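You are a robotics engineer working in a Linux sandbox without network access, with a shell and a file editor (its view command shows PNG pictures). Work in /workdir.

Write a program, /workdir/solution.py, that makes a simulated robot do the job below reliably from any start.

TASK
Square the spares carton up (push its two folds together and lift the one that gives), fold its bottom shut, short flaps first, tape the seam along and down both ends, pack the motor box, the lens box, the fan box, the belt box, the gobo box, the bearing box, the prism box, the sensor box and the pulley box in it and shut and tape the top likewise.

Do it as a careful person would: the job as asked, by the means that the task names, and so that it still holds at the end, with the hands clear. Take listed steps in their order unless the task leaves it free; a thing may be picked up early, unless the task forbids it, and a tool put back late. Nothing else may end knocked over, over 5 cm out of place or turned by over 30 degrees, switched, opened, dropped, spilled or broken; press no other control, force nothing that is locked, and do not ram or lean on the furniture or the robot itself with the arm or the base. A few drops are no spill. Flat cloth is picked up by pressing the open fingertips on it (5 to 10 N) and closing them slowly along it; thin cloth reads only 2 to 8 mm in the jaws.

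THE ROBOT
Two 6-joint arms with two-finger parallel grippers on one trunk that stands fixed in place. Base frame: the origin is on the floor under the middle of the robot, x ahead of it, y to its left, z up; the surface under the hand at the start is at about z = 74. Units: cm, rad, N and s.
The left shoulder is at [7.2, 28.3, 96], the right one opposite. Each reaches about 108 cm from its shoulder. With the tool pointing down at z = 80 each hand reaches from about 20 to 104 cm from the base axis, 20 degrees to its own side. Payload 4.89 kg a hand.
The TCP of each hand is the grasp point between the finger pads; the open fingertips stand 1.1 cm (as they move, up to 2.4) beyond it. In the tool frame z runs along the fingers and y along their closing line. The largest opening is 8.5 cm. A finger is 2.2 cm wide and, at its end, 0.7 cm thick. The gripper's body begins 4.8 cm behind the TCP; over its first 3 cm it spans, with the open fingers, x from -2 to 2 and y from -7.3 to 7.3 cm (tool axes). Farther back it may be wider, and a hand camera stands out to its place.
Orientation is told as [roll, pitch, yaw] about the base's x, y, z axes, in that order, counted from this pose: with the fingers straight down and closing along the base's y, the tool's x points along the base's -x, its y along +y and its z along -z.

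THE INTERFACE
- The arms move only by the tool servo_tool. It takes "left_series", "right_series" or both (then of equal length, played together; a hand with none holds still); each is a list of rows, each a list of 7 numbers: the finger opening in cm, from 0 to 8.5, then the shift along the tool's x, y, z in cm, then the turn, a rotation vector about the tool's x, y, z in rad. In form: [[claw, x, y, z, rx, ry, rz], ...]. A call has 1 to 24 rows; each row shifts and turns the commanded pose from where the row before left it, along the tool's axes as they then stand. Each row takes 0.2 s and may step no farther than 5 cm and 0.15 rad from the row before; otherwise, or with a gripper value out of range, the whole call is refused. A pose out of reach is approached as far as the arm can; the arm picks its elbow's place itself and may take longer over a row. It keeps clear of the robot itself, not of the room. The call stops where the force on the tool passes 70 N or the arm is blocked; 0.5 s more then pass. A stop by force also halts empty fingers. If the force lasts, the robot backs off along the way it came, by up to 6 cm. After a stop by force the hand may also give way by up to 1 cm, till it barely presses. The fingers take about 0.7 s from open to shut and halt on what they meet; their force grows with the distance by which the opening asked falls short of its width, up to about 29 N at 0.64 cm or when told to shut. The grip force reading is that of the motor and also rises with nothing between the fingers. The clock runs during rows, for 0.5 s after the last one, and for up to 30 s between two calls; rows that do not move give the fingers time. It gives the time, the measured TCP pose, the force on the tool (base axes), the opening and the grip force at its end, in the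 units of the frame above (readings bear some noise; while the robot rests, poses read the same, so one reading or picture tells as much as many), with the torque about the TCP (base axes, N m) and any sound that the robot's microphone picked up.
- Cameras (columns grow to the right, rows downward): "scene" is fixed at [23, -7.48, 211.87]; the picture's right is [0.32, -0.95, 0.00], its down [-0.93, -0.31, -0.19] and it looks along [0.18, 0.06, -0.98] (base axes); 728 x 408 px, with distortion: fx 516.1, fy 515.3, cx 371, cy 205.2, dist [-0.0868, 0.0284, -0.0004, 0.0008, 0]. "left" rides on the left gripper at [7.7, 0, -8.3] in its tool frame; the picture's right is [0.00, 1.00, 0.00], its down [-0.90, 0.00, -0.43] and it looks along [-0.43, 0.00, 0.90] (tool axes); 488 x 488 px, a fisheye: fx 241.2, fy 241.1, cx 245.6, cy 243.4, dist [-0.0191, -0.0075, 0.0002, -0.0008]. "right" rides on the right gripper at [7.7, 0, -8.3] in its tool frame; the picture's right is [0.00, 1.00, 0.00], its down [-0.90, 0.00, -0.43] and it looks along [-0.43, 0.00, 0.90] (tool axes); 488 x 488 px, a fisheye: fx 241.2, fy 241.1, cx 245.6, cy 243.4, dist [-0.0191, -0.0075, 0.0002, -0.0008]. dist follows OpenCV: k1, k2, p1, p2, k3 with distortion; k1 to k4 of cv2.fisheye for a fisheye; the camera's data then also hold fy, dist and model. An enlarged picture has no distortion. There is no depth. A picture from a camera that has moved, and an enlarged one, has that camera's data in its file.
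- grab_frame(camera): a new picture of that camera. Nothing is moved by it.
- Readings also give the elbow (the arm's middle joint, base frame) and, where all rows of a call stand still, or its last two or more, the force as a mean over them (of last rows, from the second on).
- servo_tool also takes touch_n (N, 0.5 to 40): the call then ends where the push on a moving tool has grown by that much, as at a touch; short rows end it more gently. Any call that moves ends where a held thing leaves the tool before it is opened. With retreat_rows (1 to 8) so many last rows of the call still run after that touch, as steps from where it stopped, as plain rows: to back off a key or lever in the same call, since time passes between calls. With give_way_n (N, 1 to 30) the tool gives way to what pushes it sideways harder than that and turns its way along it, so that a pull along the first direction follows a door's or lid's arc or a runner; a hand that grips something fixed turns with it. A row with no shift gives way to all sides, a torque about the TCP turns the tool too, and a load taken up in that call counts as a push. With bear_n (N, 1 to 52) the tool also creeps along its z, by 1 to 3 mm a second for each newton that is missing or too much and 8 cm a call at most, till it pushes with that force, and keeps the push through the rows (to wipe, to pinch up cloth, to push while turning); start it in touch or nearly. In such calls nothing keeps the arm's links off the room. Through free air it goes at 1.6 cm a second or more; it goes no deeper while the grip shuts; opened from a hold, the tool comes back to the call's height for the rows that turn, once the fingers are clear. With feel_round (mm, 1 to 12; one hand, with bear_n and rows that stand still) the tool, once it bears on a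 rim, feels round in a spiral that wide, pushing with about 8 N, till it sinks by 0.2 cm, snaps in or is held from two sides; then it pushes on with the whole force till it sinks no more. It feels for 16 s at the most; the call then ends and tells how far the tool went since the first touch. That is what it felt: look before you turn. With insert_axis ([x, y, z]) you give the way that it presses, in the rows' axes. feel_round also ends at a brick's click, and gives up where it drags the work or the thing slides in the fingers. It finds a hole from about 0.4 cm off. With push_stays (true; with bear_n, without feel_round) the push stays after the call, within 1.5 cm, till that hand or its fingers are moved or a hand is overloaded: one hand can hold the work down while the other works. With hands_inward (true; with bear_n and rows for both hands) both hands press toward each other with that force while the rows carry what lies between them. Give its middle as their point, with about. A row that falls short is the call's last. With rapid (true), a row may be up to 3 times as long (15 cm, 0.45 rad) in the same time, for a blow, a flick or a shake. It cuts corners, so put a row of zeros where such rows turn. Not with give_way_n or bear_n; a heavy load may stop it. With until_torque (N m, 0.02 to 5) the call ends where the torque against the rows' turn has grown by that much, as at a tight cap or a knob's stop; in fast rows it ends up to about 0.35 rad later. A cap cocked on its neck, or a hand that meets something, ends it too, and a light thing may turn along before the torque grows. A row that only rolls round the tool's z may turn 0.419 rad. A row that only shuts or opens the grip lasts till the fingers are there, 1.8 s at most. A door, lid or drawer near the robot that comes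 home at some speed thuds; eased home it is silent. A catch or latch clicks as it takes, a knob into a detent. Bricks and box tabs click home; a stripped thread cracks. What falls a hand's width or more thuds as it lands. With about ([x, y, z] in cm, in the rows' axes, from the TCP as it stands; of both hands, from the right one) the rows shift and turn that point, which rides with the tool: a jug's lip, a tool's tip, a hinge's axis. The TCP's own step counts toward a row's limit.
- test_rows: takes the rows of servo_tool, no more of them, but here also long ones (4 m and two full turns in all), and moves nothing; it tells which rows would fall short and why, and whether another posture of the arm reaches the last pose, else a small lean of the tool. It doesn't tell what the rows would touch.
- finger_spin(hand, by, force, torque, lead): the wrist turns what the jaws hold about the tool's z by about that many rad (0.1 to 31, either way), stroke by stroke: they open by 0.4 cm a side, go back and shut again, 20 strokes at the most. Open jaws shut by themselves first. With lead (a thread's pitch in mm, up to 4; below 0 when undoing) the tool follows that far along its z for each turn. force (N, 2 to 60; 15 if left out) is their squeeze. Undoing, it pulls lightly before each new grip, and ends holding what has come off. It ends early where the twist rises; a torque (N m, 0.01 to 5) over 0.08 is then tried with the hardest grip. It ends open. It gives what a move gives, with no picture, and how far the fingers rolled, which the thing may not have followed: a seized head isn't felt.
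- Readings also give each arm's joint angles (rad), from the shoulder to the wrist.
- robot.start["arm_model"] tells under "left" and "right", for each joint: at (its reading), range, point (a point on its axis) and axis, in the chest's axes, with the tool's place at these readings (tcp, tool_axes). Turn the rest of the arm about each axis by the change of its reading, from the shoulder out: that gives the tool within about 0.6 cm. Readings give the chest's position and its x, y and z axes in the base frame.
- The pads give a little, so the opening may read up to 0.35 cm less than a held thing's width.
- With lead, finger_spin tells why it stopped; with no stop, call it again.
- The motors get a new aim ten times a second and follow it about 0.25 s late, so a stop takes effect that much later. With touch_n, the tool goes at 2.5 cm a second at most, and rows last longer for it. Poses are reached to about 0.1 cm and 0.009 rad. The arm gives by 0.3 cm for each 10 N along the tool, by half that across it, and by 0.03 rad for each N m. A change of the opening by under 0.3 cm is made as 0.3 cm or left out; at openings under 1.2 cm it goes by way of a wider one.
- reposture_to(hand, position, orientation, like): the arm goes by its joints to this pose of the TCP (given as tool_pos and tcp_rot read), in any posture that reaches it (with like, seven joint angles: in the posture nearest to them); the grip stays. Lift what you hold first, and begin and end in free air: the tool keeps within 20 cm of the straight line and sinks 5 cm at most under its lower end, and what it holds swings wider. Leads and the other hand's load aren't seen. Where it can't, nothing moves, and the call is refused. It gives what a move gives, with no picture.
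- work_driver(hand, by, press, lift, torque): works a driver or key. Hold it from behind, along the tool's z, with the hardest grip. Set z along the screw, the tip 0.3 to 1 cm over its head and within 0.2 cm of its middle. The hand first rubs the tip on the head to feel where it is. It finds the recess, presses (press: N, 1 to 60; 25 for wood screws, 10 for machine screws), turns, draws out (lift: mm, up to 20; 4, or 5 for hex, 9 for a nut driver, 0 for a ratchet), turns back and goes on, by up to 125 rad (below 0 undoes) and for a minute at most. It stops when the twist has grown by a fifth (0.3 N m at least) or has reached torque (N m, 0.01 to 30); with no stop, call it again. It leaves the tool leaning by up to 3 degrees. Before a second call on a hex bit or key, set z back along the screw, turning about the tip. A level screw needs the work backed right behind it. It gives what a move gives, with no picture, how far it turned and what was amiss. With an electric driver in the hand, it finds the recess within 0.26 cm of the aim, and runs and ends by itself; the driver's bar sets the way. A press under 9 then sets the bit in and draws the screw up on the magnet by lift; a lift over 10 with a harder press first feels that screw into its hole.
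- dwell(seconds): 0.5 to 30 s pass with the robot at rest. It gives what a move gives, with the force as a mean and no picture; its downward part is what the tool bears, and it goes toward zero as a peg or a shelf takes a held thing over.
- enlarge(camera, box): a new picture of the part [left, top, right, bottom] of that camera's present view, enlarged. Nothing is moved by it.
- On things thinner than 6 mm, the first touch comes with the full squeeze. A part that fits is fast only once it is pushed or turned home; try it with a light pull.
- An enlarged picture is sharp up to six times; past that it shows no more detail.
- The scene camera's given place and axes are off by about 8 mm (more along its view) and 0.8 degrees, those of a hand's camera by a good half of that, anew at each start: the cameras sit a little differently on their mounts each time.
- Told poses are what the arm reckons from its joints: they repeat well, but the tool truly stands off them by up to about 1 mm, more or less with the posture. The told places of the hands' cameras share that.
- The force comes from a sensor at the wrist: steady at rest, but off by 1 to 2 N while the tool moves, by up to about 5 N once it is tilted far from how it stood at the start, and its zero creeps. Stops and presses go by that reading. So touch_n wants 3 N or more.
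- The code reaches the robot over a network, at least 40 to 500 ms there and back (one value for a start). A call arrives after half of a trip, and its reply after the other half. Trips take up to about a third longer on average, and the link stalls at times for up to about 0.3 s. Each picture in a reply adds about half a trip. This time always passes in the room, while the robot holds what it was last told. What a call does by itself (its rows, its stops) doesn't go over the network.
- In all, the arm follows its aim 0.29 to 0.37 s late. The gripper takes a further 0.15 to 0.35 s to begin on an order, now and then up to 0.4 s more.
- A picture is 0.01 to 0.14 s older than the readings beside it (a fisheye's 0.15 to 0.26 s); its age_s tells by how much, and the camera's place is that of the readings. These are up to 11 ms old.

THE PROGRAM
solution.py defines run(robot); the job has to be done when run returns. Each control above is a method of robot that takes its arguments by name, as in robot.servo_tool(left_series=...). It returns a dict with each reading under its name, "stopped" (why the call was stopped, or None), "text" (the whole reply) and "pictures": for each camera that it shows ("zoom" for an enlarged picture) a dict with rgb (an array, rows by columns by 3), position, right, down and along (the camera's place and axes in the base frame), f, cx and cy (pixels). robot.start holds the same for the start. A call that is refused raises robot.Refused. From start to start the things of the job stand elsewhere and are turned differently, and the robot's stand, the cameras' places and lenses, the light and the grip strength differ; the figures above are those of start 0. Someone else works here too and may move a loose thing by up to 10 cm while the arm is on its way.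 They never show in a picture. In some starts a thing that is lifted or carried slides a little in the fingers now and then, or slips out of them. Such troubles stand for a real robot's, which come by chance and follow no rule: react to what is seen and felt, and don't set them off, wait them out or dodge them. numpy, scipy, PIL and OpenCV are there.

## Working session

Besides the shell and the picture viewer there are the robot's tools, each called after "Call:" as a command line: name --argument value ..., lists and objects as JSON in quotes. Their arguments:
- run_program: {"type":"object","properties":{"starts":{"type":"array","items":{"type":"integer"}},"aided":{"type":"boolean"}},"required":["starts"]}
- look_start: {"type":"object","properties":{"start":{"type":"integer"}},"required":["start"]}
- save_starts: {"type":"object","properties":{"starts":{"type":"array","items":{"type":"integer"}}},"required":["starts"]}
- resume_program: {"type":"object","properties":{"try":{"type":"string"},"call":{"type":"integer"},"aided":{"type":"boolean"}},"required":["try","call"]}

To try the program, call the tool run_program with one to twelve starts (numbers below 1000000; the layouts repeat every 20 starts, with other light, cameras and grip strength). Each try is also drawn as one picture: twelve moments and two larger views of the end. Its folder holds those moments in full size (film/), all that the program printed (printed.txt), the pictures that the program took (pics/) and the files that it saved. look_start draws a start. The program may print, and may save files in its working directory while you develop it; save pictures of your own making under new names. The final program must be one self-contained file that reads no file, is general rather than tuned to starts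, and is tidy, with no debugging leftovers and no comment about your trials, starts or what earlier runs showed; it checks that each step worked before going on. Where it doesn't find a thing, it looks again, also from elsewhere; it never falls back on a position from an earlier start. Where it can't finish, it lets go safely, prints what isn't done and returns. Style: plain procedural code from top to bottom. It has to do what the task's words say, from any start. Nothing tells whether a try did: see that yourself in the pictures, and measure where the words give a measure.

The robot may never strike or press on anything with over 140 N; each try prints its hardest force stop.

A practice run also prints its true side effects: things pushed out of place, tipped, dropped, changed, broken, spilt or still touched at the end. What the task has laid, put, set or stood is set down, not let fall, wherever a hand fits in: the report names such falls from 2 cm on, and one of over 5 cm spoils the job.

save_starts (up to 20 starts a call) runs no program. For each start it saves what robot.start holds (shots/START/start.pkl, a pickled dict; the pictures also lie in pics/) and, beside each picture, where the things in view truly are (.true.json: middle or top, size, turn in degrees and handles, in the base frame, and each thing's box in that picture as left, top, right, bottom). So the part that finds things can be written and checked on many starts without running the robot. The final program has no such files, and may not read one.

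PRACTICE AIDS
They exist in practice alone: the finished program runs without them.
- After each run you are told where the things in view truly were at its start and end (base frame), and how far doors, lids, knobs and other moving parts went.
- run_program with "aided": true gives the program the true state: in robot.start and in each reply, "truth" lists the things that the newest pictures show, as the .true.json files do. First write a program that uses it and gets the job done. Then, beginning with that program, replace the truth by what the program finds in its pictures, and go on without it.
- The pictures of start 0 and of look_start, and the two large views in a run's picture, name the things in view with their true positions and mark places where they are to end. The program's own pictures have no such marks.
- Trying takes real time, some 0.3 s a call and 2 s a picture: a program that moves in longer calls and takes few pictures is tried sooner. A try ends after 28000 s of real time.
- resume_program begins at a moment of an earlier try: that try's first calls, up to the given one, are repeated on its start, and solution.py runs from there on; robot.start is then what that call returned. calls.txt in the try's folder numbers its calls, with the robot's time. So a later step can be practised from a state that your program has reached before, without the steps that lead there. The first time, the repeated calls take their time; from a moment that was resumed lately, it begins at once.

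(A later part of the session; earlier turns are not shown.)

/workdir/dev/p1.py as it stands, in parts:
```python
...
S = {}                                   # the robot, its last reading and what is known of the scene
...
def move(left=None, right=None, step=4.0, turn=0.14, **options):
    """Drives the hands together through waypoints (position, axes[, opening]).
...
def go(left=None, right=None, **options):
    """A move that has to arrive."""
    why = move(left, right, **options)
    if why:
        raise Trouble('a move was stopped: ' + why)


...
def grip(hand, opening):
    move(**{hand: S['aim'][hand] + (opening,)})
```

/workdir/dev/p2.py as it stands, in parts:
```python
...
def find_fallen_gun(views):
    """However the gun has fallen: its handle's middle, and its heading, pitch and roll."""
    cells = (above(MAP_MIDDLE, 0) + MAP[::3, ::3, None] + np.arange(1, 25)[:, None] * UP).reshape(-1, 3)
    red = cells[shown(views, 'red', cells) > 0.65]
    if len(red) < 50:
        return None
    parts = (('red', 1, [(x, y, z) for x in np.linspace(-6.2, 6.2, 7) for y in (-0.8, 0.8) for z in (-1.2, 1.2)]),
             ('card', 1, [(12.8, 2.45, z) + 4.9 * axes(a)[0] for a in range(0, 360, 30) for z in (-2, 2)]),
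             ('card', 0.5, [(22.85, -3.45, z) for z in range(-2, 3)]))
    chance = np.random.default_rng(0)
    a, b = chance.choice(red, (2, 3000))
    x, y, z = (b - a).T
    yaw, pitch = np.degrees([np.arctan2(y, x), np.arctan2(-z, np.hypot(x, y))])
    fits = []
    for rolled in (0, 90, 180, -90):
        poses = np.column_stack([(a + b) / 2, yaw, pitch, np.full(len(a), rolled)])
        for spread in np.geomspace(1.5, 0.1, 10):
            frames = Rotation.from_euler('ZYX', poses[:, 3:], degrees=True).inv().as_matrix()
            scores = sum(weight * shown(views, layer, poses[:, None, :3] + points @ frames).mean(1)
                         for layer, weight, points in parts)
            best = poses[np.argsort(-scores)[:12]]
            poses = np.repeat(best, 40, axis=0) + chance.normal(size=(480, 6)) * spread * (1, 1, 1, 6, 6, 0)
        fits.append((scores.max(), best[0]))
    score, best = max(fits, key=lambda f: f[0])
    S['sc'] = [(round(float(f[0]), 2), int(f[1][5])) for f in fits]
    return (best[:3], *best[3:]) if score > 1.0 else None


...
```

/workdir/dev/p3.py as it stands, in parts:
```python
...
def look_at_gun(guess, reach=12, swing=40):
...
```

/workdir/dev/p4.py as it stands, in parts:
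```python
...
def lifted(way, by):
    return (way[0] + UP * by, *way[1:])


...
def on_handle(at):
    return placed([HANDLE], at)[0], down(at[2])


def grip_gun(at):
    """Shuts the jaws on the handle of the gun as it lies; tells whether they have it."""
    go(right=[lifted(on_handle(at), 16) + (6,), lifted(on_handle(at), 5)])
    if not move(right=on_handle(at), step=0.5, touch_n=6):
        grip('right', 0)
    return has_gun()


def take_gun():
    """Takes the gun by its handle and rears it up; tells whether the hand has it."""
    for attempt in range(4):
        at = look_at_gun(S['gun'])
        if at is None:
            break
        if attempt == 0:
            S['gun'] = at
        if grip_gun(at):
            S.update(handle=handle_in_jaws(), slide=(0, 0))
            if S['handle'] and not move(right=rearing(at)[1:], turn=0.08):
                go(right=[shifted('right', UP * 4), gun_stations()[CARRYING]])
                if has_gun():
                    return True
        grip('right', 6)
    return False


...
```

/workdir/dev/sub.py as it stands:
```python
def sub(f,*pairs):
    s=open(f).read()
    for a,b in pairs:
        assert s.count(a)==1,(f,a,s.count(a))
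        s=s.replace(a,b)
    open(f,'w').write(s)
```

```bash
cd /workdir/dev; python3 - <<'E'
from sub import sub
sub('p2.py',("    S['sc'] = [(round(float(f[0]), 2), int(f[1][5])) for f in fits]\n",""),("if score > 1.0 else None","if score > 1.6 else None"))
sub('p4.py',('''    go(right=[lifted(on_handle(at), 16) + (6,), lifted(on_handle(at), 5)])
    if not move(right=on_handle(at), step=0.5, touch_n=6):
        grip('right', 0)
''','''    if not move(right=[lifted(on_handle(at), 16) + (6,), lifted(on_handle(at), 5)]):
        if not move(right=on_handle(at), step=0.5, touch_n=6):
            grip('right', 0)
'''),("        at = look_at_gun(S['gun'])\n        if at is None:\n            pictures","        at = look_at_gun(S['gun'], 16, 60)\n        if at is None:\n            pictures"))
E
./mk.sh p1.py p2.py p3.py p4.py p5.py dbg.py tf.py
```

```text
(no output)
```

Call:
run_program --starts '[218,214,212,217]' --aided true

```text
start 218: the program ran to its end; ended at 1060 s after 690 calls; force stops 0; side effects: none; picture: runs/101_start218/film.png
truly, at the start (base frame, cm): spares carton middle [41.3, -6.6, 74.2], turned -120.0 degrees; motor box middle [64.5, 0.8, 75.8], turned -85.0 degrees; spares carton inside top [37.7, -4.5, 81.8], turned -120.0 degrees; lens box middle [43.5, 36.9, 75.6], turned 169.0 degrees; fan box middle [61.6, 10.4, 75.2], turned -98.0 degrees; belt box middle [48.5, 16.5, 75.1], turned 165.0 degrees; gobo box middle [56.5, 20.3, 75.0], turned 97.0 degrees; bearing box middle [41.7, 13.7, 75.4], turned -9.0 degrees; prism box middle [36.6, 25.2, 75.5], turned -95.0 degrees; sensor box middle [76.5, 16.7, 75.0], turned 31.0 degrees; pulley box middle [49.8, 24.3, 75.3], turned -32.0 degrees; spares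 carton left top flap middle [50.2, -7.8, 74.8], turned to 0.0 degrees (shut 90.0, open 0.0); carton leaflet middle [83.1, -10.7, 87.3], turned -85.0 degrees; spares carton front top flap middle [48.7, -11.0, 74.2], turned to 0.0 degrees (shut 90.0, open 0.0); spares carton left wall middle [43.1, -3.6, 74.8], turned to 2.0 degrees (shut 90.0, open 0.0); spares carton back top flap middle [41.1, -23.9, 75.1], turned to 0.0 degrees (shut 90.0, open 0.0)
truly, at the end (base frame, cm): spares carton middle [56.4, -10.5, 79.0], turned -56.0 degrees; spares carton right top flap middle [54.2, -21.2, 83.4], turned to 89.9 degrees (shut 90.0, open 0.0); spares carton left top flap middle [46.1, -8.9, 83.4], turned to 89.9 degrees (shut 90.0, open 0.0); spares carton right wall middle [56.5, -24.3, 79.0], turned to 87.7 degrees (shut 90.0, open 0.0); spares carton left wall middle [43.9, -5.8, 79.0], turned to 87.7 degrees (shut 90.0, open 0.0); spares carton back top flap middle [47.1, -17.4, 83.8], turned to 90.2 degrees (shut 90.0, open 0.0); spares carton front top flap middle [53.2, -12.6, 83.8], turned to 90.1 degrees (shut 90.0, open 0.0); spares carton back wall middle [44.0, -19.6, 79.0], turned to 92.3 degrees (shut 90.0, open 0.0); red tape gun middle [54.4, -51.6, 76.9], turned 26.0 degrees; carton leaflet middle [83.1, -10.7, 87.3], turned -85.0 degrees
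truly, parts that move: spares carton left top flap turns from 90 (shut) to 0 (open) degrees: 0 at the start, 0 to 91.3 on the way, 89.9 at the end; spares carton front top flap turns from 90 (shut) to 0 (open) degrees: 0 at the start, 0 to 90.1 on the way, 90.1 at the end; spares carton left wall turns from 90 (shut) to 0 (open) degrees: 2 at the start, 2 to 110 on the way, 87.7 at the end; spares carton back top flap turns from 90 (shut) to 0 (open) degrees: 0 at the start, 0 to 90.4 on the way, 90.2 at the end; spares carton left bottom flap turns from 90 (shut) to 0 (open) degrees: 0 at the start, 0 to 92.1 on the way, 89.7 at the end; spares carton right top flap turns from 90 (shut) to 0 (open) degrees: -0 at the start, -0 to 90.8 on the way, 89.9 at the end; spares carton front bottom flap turns from 90 (shut) to 0 (open) degrees: 0 at the start, 0 to 90.4 on the way, 90 at the end; spares carton back wall turns from 90 (shut) to 0 (open) degrees: 178 at the start, 70.1 to 178 on the way, 92.3 at the end
The carton is packed, and taped at the bottom and the top.

start 214: the program ran to its end; ended at 1435 s after 719 calls; force stops 0; side effects: none; picture: runs/101_start214/film.png
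truly, at the start (base frame, cm): spares carton middle [34.2, -1.6, 74.2], turned -97.0 degrees; motor box middle [63.8, 4.6, 75.8], turned -98.0 degrees; spares carton inside top [30.0, -1.1, 81.8], turned -97.0 degrees; lens box middle [56.7, 13.3, 75.6], turned -47.0 degrees; fan box middle [39.8, 28.6, 75.2], turned 118.0 degrees; belt box middle [66.0, 22.9, 75.1], turned 58.0 degrees; gobo box middle [68.3, 11.5, 75.0], turned -175.0 degrees; bearing box middle [42.5, 17.2, 75.4], turned -32.0 degrees; prism box middle [39.8, 36.8, 75.5], turned 65.0 degrees; sensor box middle [30.1, 18.5, 75.0], turned -79.0 degrees; pulley box middle [57.4, 2.9, 75.3], turned 17.0 degrees; spares carton back top flap middle [41.1, -17.5, 75.1], turned to 0.0 degrees (shut 90.0, open 0.0); carton leaflet middle [78.5, -21.6, 87.3], turned -93.0 degrees; spares carton front top flap middle [42.8, -2.6, 74.2], turned to 0.0 degrees (shut 90.0, open 0.0); spares carton back wall middle [32.5, -16.5, 75.1], turned to 178.0 degrees (shut 90.0, open 0.0); spares carton left top flap middle [42.8, 0.9, 74.8], turned to 0.0 degrees (shut 90.0, open 0.0)
truly, at the end (base frame, cm): spares carton middle [56.5, -9.0, 79.0], turned -56.0 degrees; spares carton right top flap middle [54.3, -19.6, 83.4], turned to 90.0 degrees (shut 90.0, open 0.0); spares carton left top flap middle [46.2, -7.4, 83.4], turned to 90.0 degrees (shut 90.0, open 0.0); spares carton right wall middle [56.5, -22.7, 79.0], turned to 88.5 degrees (shut 90.0, open 0.0); spares carton left wall middle [43.9, -4.3, 79.0], turned to 88.5 degrees (shut 90.0, open 0.0); spares carton back top flap middle [47.1, -15.8, 83.8], turned to 90.3 degrees (shut 90.0, open 0.0); spares carton front top flap middle [53.3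, -11.2, 83.8], turned to 90.3 degrees (shut 90.0, open 0.0); carton leaflet middle [78.5, -21.6, 87.3], turned -93.0 degrees; spares carton back wall middle [44.0, -18.0, 79.0], turned to 91.5 degrees (shut 90.0, open 0.0); red tape gun middle [43.4, -44.3, 76.9], turned -12.0 degrees
truly, parts that move: spares carton back top flap turns from 90 (shut) to 0 (open) degrees: 0 at the start, 0 to 90.4 on the way, 90.3 at the end; spares carton front top flap turns from 90 (shut) to 0 (open) degrees: 0 at the start, -5.3 to 90.3 on the way, 90.3 at the end; spares carton back wall turns from 90 (shut) to 0 (open) degrees: 178 at the start, 70.3 to 178 on the way, 91.5 at the end; spares carton left top flap turns from 90 (shut) to 0 (open) degrees: 0 at the start, 0 to 91.3 on the way, 90 at the end; spares carton right top flap turns from 90 (shut) to 0 (open) degrees: -0 at the start, -0 to 90.2 on the way, 90 at the end; spares carton left wall turns from 90 (shut) to 0 (open) degrees: 2 at the start, 2 to 109.7 on the way, 88.5 at the end; spares carton left bottom flap turns from 90 (shut) to 0 (open) degrees: 0 at the start, 0 to 92.2 on the way, 89.7 at the end; spares carton front bottom flap turns from 90 (shut) to 0 (open) degrees: 0 at the start, 0 to 90.4 on the way, 90 at the end
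The carton is packed, and taped at the bottom and the top.

start 212: the program ran to its end; ended at 1563 s after 808 calls; force stops 0; side effects: none; picture: runs/101_start212/film.png
truly, at the start (base frame, cm): spares carton middle [46.0, -19.5, 74.2], turned -90.0 degrees; motor box middle [73.1, 5.6, 75.8], turned 128.0 degrees; spares carton inside top [41.8, -19.5, 81.8], turned -90.0 degrees; lens box middle [52.8, -1.6, 75.6], turned -79.0 degrees; fan box middle [47.3, 10.0, 75.2], turned 33.0 degrees; belt box middle [65.6, 8.5, 75.1], turned -13.0 degrees; gobo box middle [58.6, 6.6, 75.0], turned -166.0 degrees; bearing box middle [73.2, 19.5, 75.4], turned -28.0 degrees; prism box middle [57.6, 20.1, 75.5], turned 23.0 degrees; sensor box middle [39.0, 3.4, 75.0], turned -43.0 degrees; pulley box middle [37.6, -3.7, 75.3], turned 112.0 degrees; spares carton back top flap middle [54.6, -34.5, 75.1], turned to 0.0 degrees (shut 90.0, open 0.0); spares carton back wall middle [46.0, -34.5, 75.1], turned to 178.0 degrees (shut 90.0, open 0.0); spares carton front top flap middle [54.6, -19.5, 74.2], turned to 0.0 degrees (shut 90.0, open 0.0); spares carton left top flap middle [54.2, -16.0, 74.8], turned to 0.0 degrees (shut 90.0, open 0.0); spares carton left wall middle [46.0, -16.0, 74.8], turned to 2.0 degrees (shut 90.0, open 0.0)
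truly, at the end (base frame, cm): spares carton middle [56.5, -10.6, 79.0], turned -55.0 degrees; spares carton right top flap middle [54.4, -21.1, 83.4], turned to 90.0 degrees (shut 90.0, open 0.0); spares carton left top flap middle [46.0, -8.9, 83.4], turned to 90.0 degrees (shut 90.0, open 0.0); spares carton right wall middle [56.6, -24.2, 79.0], turned to 89.4 degrees (shut 90.0, open 0.0); spares carton left wall middle [43.8, -5.8, 79.0], turned to 89.4 degrees (shut 90.0, open 0.0); spares carton back top flap middle [47.1, -17.3, 83.8], turned to 90.3 degrees (shut 90.0, open 0.0); spares carton front top flap middle [53.4, -12.8, 83.8], turned to 90.3 degrees (shut 90.0, open 0.0); spares carton back wall middle [43.9, -19.4, 79.0], turned to 90.6 degrees (shut 90.0, open 0.0); red tape gun middle [52.0, -54.1, 76.9], turned 30.0 degrees; carton leaflet middle [85.2, -23.9, 87.3], turned -91.0 degrees
truly, parts that move: spares carton back top flap turns from 90 (shut) to 0 (open) degrees: 0 at the start, 0 to 90.4 on the way, 90.3 at the end; spares carton back wall turns from 90 (shut) to 0 (open) degrees: 178 at the start, 70.3 to 178 on the way, 90.6 at the end; spares carton front top flap turns from 90 (shut) to 0 (open) degrees: 0 at the start, -0.1 to 90.3 on the way, 90.3 at the end; spares carton left top flap turns from 90 (shut) to 0 (open) degrees: 0 at the start, 0 to 91.3 on the way, 90 at the end; spares carton left wall turns from 90 (shut) to 0 (open) degrees: 2 at the start, 2 to 109.7 on the way, 89.4 at the end; spares carton left bottom flap turns from 90 (shut) to 0 (open) degrees: 0 at the start, 0 to 92 on the way, 89.7 at the end; spares carton front bottom flap turns from 90 (shut) to 0 (open) degrees: 0 at the start, 0 to 90.4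 on the way, 90 at the end; spares carton right wall turns from 90 (shut) to 0 (open) degrees: 2 at the start, 2 to 90.5 on the way, 89.4 at the end
The carton is packed, and taped at the bottom and the top.

start 217: the program ran to its end; ended at 1344 s after 726 calls; force stops 0; side effects: none; picture: runs/101_start217/film.png
truly, at the start (base frame, cm): spares carton middle [62.7, -4.8, 74.2], turned -123.0 degrees; motor box middle [44.4, 33.8, 75.8], turned 97.0 degrees; spares carton inside top [59.2, -2.4, 81.8], turned -123.0 degrees; lens box middle [67.8, 21.7, 75.6], turned 57.0 degrees; fan box middle [78.0, 23.1, 75.2], turned -109.0 degrees; belt box middle [57.1, 19.3, 75.1], turned -165.0 degrees; gobo box middle [57.3, 31.3, 75.0], turned -112.0 degrees; bearing box middle [72.8, 13.1, 75.4], turned -105.0 degrees; prism box middle [79.5, 29.7, 75.5], turned 1.0 degrees; sensor box middle [67.7, 33.1, 75.0], turned 119.0 degrees; pulley box middle [48.6, 21.1, 75.3], turned -118.0 degrees; spares carton back wall middle [54.5, -17.3, 75.1], turned to 178.0 degrees (shut 90.0, open 0.0); spares carton back bottom flap middle [47.3, -12.5, 75.1], turned to 0.0 degrees (shut 90.0, open 0.0); spares carton back top flap middle [61.7, -22.0, 75.1], turned to 0.0 degrees (shut 90.0, open 0.0); spares carton right bottom flap middle [45.6, -15.7, 74.4], turned to -0.0 degrees (shut 90.0, open 0.0); spares carton front bottom flap middle [55.5, 0.0, 74.2], turned to 0.0 degrees (shut 90.0, open 0.0)
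truly, at the end (base frame, cm): spares carton middle [56.3, -10.5, 79.0], turned -56.0 degrees; spares carton right top flap middle [54.1, -21.2, 83.4], turned to 90.0 degrees (shut 90.0, open 0.0); spares carton left top flap middle [46.1, -8.9, 83.4], turned to 90.0 degrees (shut 90.0, open 0.0); spares carton right wall middle [56.4, -24.3, 79.0], turned to 87.7 degrees (shut 90.0, open 0.0); spares carton left wall middle [43.8, -5.8, 79.0], turned to 87.7 degrees (shut 90.0, open 0.0); spares carton back top flap middle [47.1, -17.4, 83.8], turned to 90.3 degrees (shut 90.0, open 0.0); spares carton front top flap middle [53.1, -12.6, 83.8], turned to 90.3 degrees (shut 90.0, open 0.0); red tape gun middle [55.1, -47.6, 76.9], turned 11.0 degrees; spares carton back wall middle [43.9, -19.6, 79.0], turned to 92.3 degrees (shut 90.0, open 0.0)
truly, parts that move: spares carton back wall turns from 90 (shut) to 0 (open) degrees: 178 at the start, 69.7 to 178 on the way, 92.3 at the end; spares carton back bottom flap turns from 90 (shut) to 0 (open) degrees: 0 at the start, 0 to 90.3 on the way, 90 at the end; spares carton back top flap turns from 90 (shut) to 0 (open) degrees: 0 at the start, 0 to 90.4 on the way, 90.3 at the end; spares carton right bottom flap turns from 90 (shut) to 0 (open) degrees: -0 at the start, -0 to 92.2 on the way, 89.7 at the end; spares carton front bottom flap turns from 90 (shut) to 0 (open) degrees: 0 at the start, 0 to 90.4 on the way, 90 at the end; spares carton left bottom flap turns from 90 (shut) to 0 (open) degrees: 0 at the start, 0 to 92.5 on the way, 89.7 at the end; spares carton left wall turns from 90 (shut) to 0 (open) degrees: 2 at the start, 2 to 110.3 on the way, 87.7 at the end; spares carton left top flap turns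 from 90 (shut) to 0 (open) degrees: 0 at the start, 0 to 91.2 on the way, 90 at the end
The carton is packed, and taped at the bottom and the top.
```

```bash
cd /workdir/dev; python3 lg.py 101 170 | grep -v "^    rips\|^    flapF" | head -80
```

```text
##### 101_start212 END #808
     pick('gobo', 0) #70 -> None
     search_boxes() #89 -> {'motor': (array([72.92,  5.71, 38.94]), (4.6, 4.6, 3.6)), 'lens': (array([52.83, -1.54, 11.32]), (4.2, 4.2, 3.2)), 'fan': (array([47.33, 14.75, 3
        -> False 
    pick:18 slide_flat:1 push_folds:1 turn_carton:6 look_at_carton:12 look_at_gun:5 fold_long_flaps:2 tape_seam:2 put_in:10
##### 101_start214 END #719
     search_boxes() #404 -> {'lens': (array([48.71, 26.12, 31.34]), (4.2, 4.2, 3.2)), 'fan': (array([39.79, 28.62, 28.44]), (4.5, 4.5, 2.4)), 'belt': (array([65.83, 23.04, 5
    pick:13 slide_flat:1 push_folds:1 turn_carton:6 look_at_carton:12 look_at_gun:4 fold_long_flaps:2 tape_seam:2 put_in:9
##### 101_start217 END #726
   #339 servo t624 L [45.3 33.7 81.4] [ 0.7 -0.8  0.2] 3.52 R [ 45.2 -42.1 121.5] [ 0.2  0.6 -1.3] 5.92 stopped in row 4 (left hand): the held thing left the tool;  
        -> False 
   #426 servo t810 L [50.1 -1.  96.8] [ 0.   0.  -0.2] 0.96 R [ 45.2 -42.1 121.4] [-0.2  1.1 -1.1] 5.92 stopped in row 9 (left hand): the held thing left the tool;  thud
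        -> False 
     search_boxes() #450 -> {'gobo': (array([51.42,  6.33, 48.1 ]), (3.8, 3.8, 2.0)), 'bearing': (array([62.08, 38.12, 35.48]), (3.4, 3.4, 2.8)), 'prism': (array([79.46, 28.
     move_box('gobo', 30, np.float64(-100.31170280937528)) #465 -> None
        -> False 
    pick:13 slide_flat:1 push_folds:1 turn_carton:6 look_at_carton:12 look_at_gun:4 fold_long_flaps:2 tape_seam:2 put_in:12
##### 101_start218 END #690
    pick:11 slide_flat:1 push_folds:1 turn_carton:6 look_at_carton:12 look_at_gun:4 fold_long_flaps:2 tape_seam:2 put_in:9
```

```bash
cd /workdir/dev; ls ../runs/100_start218/pics | grep png | awk -F_ '$1>180' | sed 's/.png//;s/_left/L/;s/_right/R/' | tr '\n' ' '; echo; grep -n "repos" ../runs/100_start218/calls.txt | tr '\n' ' '; echo;  grep -n "repos" ../runs/100_start214/calls.txt | tr '\n' ' '; echo;  grep -n "repos" ../runs/100_start216/calls.txt | tr '\n' ' '
```

```text
190R 193R 198R 201R 206R 212R 216R 219R 248R 267R 271R 276R 287R 290R 294L 295R 298L 299R 315R 319R 323R 326R 331R 337R 341R 346R 368R 405R 432R 436R 440R 451R 454R 458L 459R 462L 463R 478L 479R 492L 493R 507L 508R 521L 522R 525R 528L 537R 548L 557R 568L 577R 588L 597R 607L 617R 627L 636R 647L 656R 666L 676R 686L 695R 707L 708R 726R 730R 734R 737R 742R 747R 751R 754R 776R 811R 839R 843R 847R 857R 860R 864L 865R 869L 870R 
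181:181 292.4 s reposture_to 237:237 349.0 s reposture_to 298:298 444.6 s reposture_to 393:393 554.3 s reposture_to 692:692 1066.2 s reposture_to 786:786 1174.8 s reposture_to 
219:219 467.5 s reposture_to 314:314 620.1 s reposture_to 612:612 1265.0 s reposture_to 707:707 1420.2 s reposture_to 780:780 1570.1 s reposture_to 875:875 1723.5 s reposture_to 
205:205 406.9 s reposture_to 297:297 535.4 s reposture_to 694:694 1284.0 s reposture_to 791:791 1418.2 s reposture_to 
```

View /workdir/runs/100_start218/film.png

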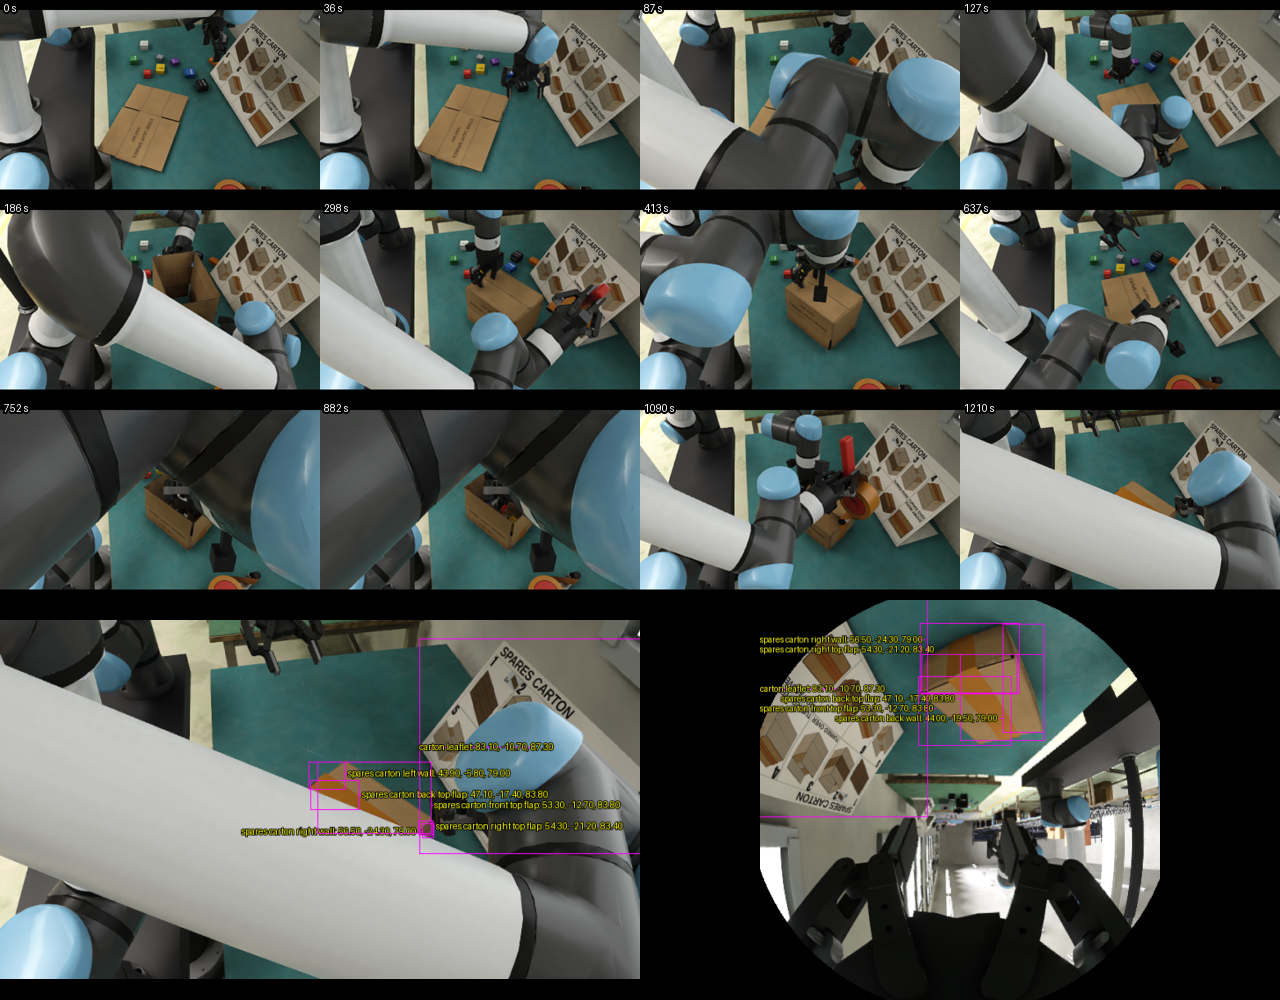

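```bash
cd /workdir/dev; ls; wc -l p1.py p2.py p3.py p4.py p5.py; cat p1.py
```

```text
bak064
bak073
bak096
bak100
cam.py
d1.py
d2.py
d3.py
d4.py
d5.py
d6.py
dbg.py
dry.py
e1.py
e10.py
e11.py
e12.py
e13.py
e2.py
e3.py
e4.py
e5.py
e6.py
e7.py
e8.py
e9.py
ends.py
fl0.py
g1.py
g2.py
g3.py
g4.py
g5.py
gp.py
gun0.py
kin.py
lay.py
ld.py
lg.py
lib0.py
mk.sh
model0.py
mont.py
mv.py
o1.py
o2.py
o3.py
o4.py
o5.py
o6.py
o7.py
o8.py
o9.py
off.py
ofl.py
ov.py
p1.py
p2.py
p3.py
p3_old.py
p4.py
p4_old.py
p5.py
pv.py
qv.py
rs.py
sl.sh
sq0.py
st.py
sub.py
t1.py
t2.py
t3.py
tf.py
tp0.py
tstage.py
x1.py
x2.py
x3.py
x4.py
  195 p1.py
  422 p2.py
  455 p3.py
  404 p4.py
  142 p5.py
 1618 total
"""Squares up, tapes, packs and seals the spares carton with two arms."""
import re

import cv2
import numpy as np
from scipy.optimize import least_squares, linear_sum_assignment
from scipy.spatial.transform import Rotation

HANDS = ('left', 'right')
UP = np.array([0.0, 0.0, 1.0])
DOWN = np.diag([-1.0, 1.0, -1.0])        # tool axes with the fingers straight down
S = {}                                   # the robot, its last reading and what is known of the scene

# The carton, in cm: inner length and width, the walls' height, the flaps' depth, the card's thickness.
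LENGTH, WIDTH, WALL, FLAP, CARD = 22.0, 15.0, 9.6, 7.5, 0.35
FLAT_LENGTH, TUBE = LENGTH + WIDTH, WALL + 2 * FLAP
OUTER = (LENGTH + 2 * CARD, WIDTH + 2 * CARD)
ONE_END_SHUT, BOTH_ENDS_SHUT = 17.45, 10.2

# The boxes in the order of packing: size and colour.
BOXES = {
    'motor': ((4.6, 4.6, 3.6), (70, 70, 72)),
    'lens': ((4.2, 4.2, 3.2), (232, 232, 228)),
    'fan': ((4.5, 4.5, 2.4), (75, 130, 205)),
    'belt': ((4.0, 5.2, 2.2), (238, 206, 55)),
    'gobo': ((3.8, 3.8, 2.0), (140, 95, 185)),
    'bearing': ((3.4, 3.4, 2.8), (220, 80, 75)),
    'prism': ((4.0, 4.0, 3.0), (85, 162, 100)),
    'sensor': ((3.2, 5.0, 2.0), (240, 148, 52)),
    'pulley': ((3.2, 3.2, 2.6), (172, 174, 178)),
}

# The tape gun's own frame has x toward its nose and y toward its roll.
HUB = np.array([3.6, 0.9, 5.4])


class Trouble(Exception):
    """A step did not work and cannot be repaired."""


# ---------------------------------------------------------------- geometry

def vec(*v):
    return np.array(v, float)


def unit(v):
    return np.asarray(v, float) / np.linalg.norm(v)


def rot(axis, deg):
    return Rotation.from_rotvec(unit(axis) * np.radians(deg)).as_matrix()


def wrap(deg, period=360.0):
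    return (deg + period / 2) % period - period / 2


def axes(yaw):
    """The level directions along and across a heading."""
    R = rot(UP, yaw)
    return R[:, 0], R[:, 1]


def down(yaw):
    return rot(UP, yaw) @ DOWN


def leaning(out, deg):
    """Tool axes with the camera side facing `out` and the hand leaning that way."""
    t = np.radians(deg)
    z = -out * np.sin(t) - UP * np.cos(t)
    x = out * np.cos(t) - UP * np.sin(t)
    return np.column_stack([x, np.cross(z, x), z])


def turn_between(a, b):
    return Rotation.from_matrix(a.T @ b).as_rotvec()


def above(p, height):
    """The point at that height over the table, over p."""
    return vec(p[0], p[1], S['table'] + height)


def tip_reach(opening):
    """How far the fingertips stand beyond the TCP at an opening."""
    return float(np.interp(opening, [0, 2, 4, 6, 8.5], [2.4, 2.35, 2.2, 1.85, 1.1]))


# ---------------------------------------------------------------- moving

def call(name, **args):
    reply = getattr(S['robot'], name)(**args)
    if 'left_tool_pos' in reply:
        S['reading'] = reply
    S['heard'] += str(reply.get('heard') or '')
    S['moved'] = name in ('servo_tool', 'reposture_to')
    return reply


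def pose(hand):
    r = S['reading']
    return vec(*r[hand + '_tool_pos']), Rotation.from_euler('xyz', r[hand + '_tcp_rot']).as_matrix() @ DOWN


def force(hand):
    return vec(*S['reading'][hand + '_wrist_force'])


def gap(hand):
    return S['reading'][hand + '_finger_gap']


def rest(seconds=0.5):
    call('dwell', seconds=seconds)


def plan(ways, step, turn):
    """Each hand's states at short steps through its waypoints, and the waypoint that each step leads to."""
    path = {h: [S['aim'][h] + (S['opening'][h],)] for h in ways}
    leads_to = []
    for i in range(max(map(len, ways.values()))):
        legs = {h: (path[h][-1], w[min(i, len(w) - 1)]) for h, w in ways.items()}
        n = int(np.ceil(max(max(np.linalg.norm(b[0] - a[0]) / step, np.linalg.norm(turn_between(a[1], b[1])) / turn, 1)
                            for a, b in legs.values())))
        leads_to += [i] * n
        for h, (a, b) in legs.items():
            spin = turn_between(a[1], b[1])
            path[h] += [(a[0] + (b[0] - a[0]) * t, a[1] @ Rotation.from_rotvec(spin * t).as_matrix(),
                         b[2] if len(b) > 2 else a[2]) for t in np.arange(1, n + 1) / n]
    return path, leads_to


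def rows(states):
    """The servo's rows from each state (position, axes, opening) to the next."""
    return [[float(v) for v in (b[2], *a[1].T @ (b[0] - a[0]), *turn_between(a[1], b[1]))]
            for a, b in zip(states, states[1:])]


def in_reach(*stops):
    """Whether both hands can go through some pairs of states."""
    series = {h + '_series': rows([S['aim'][h]] + [stop[h] for stop in stops]) for h in HANDS}
    return 'fall short' not in call('test_rows', **series)['text']


def arrived(hand):
    (p, R), (aim, aim_axes) = pose(hand), S['aim'][hand]
    slack = 1 + np.linalg.norm(force(hand)) / 15
    return np.linalg.norm(p - aim) < 0.7 * slack and np.linalg.norm(turn_between(R, aim_axes)) < 0.05 * slack


def move(left=None, right=None, step=4.0, turn=0.14, **options):
    """Drives the hands together through waypoints (position, axes[, opening]).

    Returns why the move ended early, or None. It goes on when something merely leaves the fingers."""
    ways = {h: [w] if isinstance(w, tuple) else w for h, w in zip(HANDS, (left, right)) if w is not None}
    path, leads_to = plan(ways, step, turn)
    for i in range(0, len(leads_to), 24):
        series = {}
        for h in ways:
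            part = path[h][i:i + 25]
            series[h + '_series'] = rows(part)
            S['aim'][h], S['opening'][h] = part[-1][:2], part[-1][2]
        why = call('servo_tool', **series, **options)['stopped']
        if why:
            S['aim'] = {h: pose(h) for h in HANDS}
            if 'held thing' not in why:
                return why
            row = re.search(r'row (\d+)', why)
            reached = leads_to[min(i + int(row[1]) - 1 if row else i, len(leads_to) - 1)]
            return move(**{h: w[min(reached, len(w) - 1):] for h, w in ways.items()}, step=step, turn=turn, **options)
        if not all(map(arrived, ways)):
            rest()
        short = [h for h in ways if not arrived(h)]
        if short:
            S['aim'].update({h: pose(h) for h in short})
            return 'the %s hand fell short' % short[0]
    return None


def go(left=None, right=None, **options):
    """A move that has to arrive."""
    why = move(left, right, **options)
    if why:
        raise Trouble('a move was stopped: ' + why)


def shifted(hand, by):
    p, R = S['aim'][hand]
    return p + by, R


def grip(hand, opening):
    move(**{hand: S['aim'][hand] + (opening,)})
```

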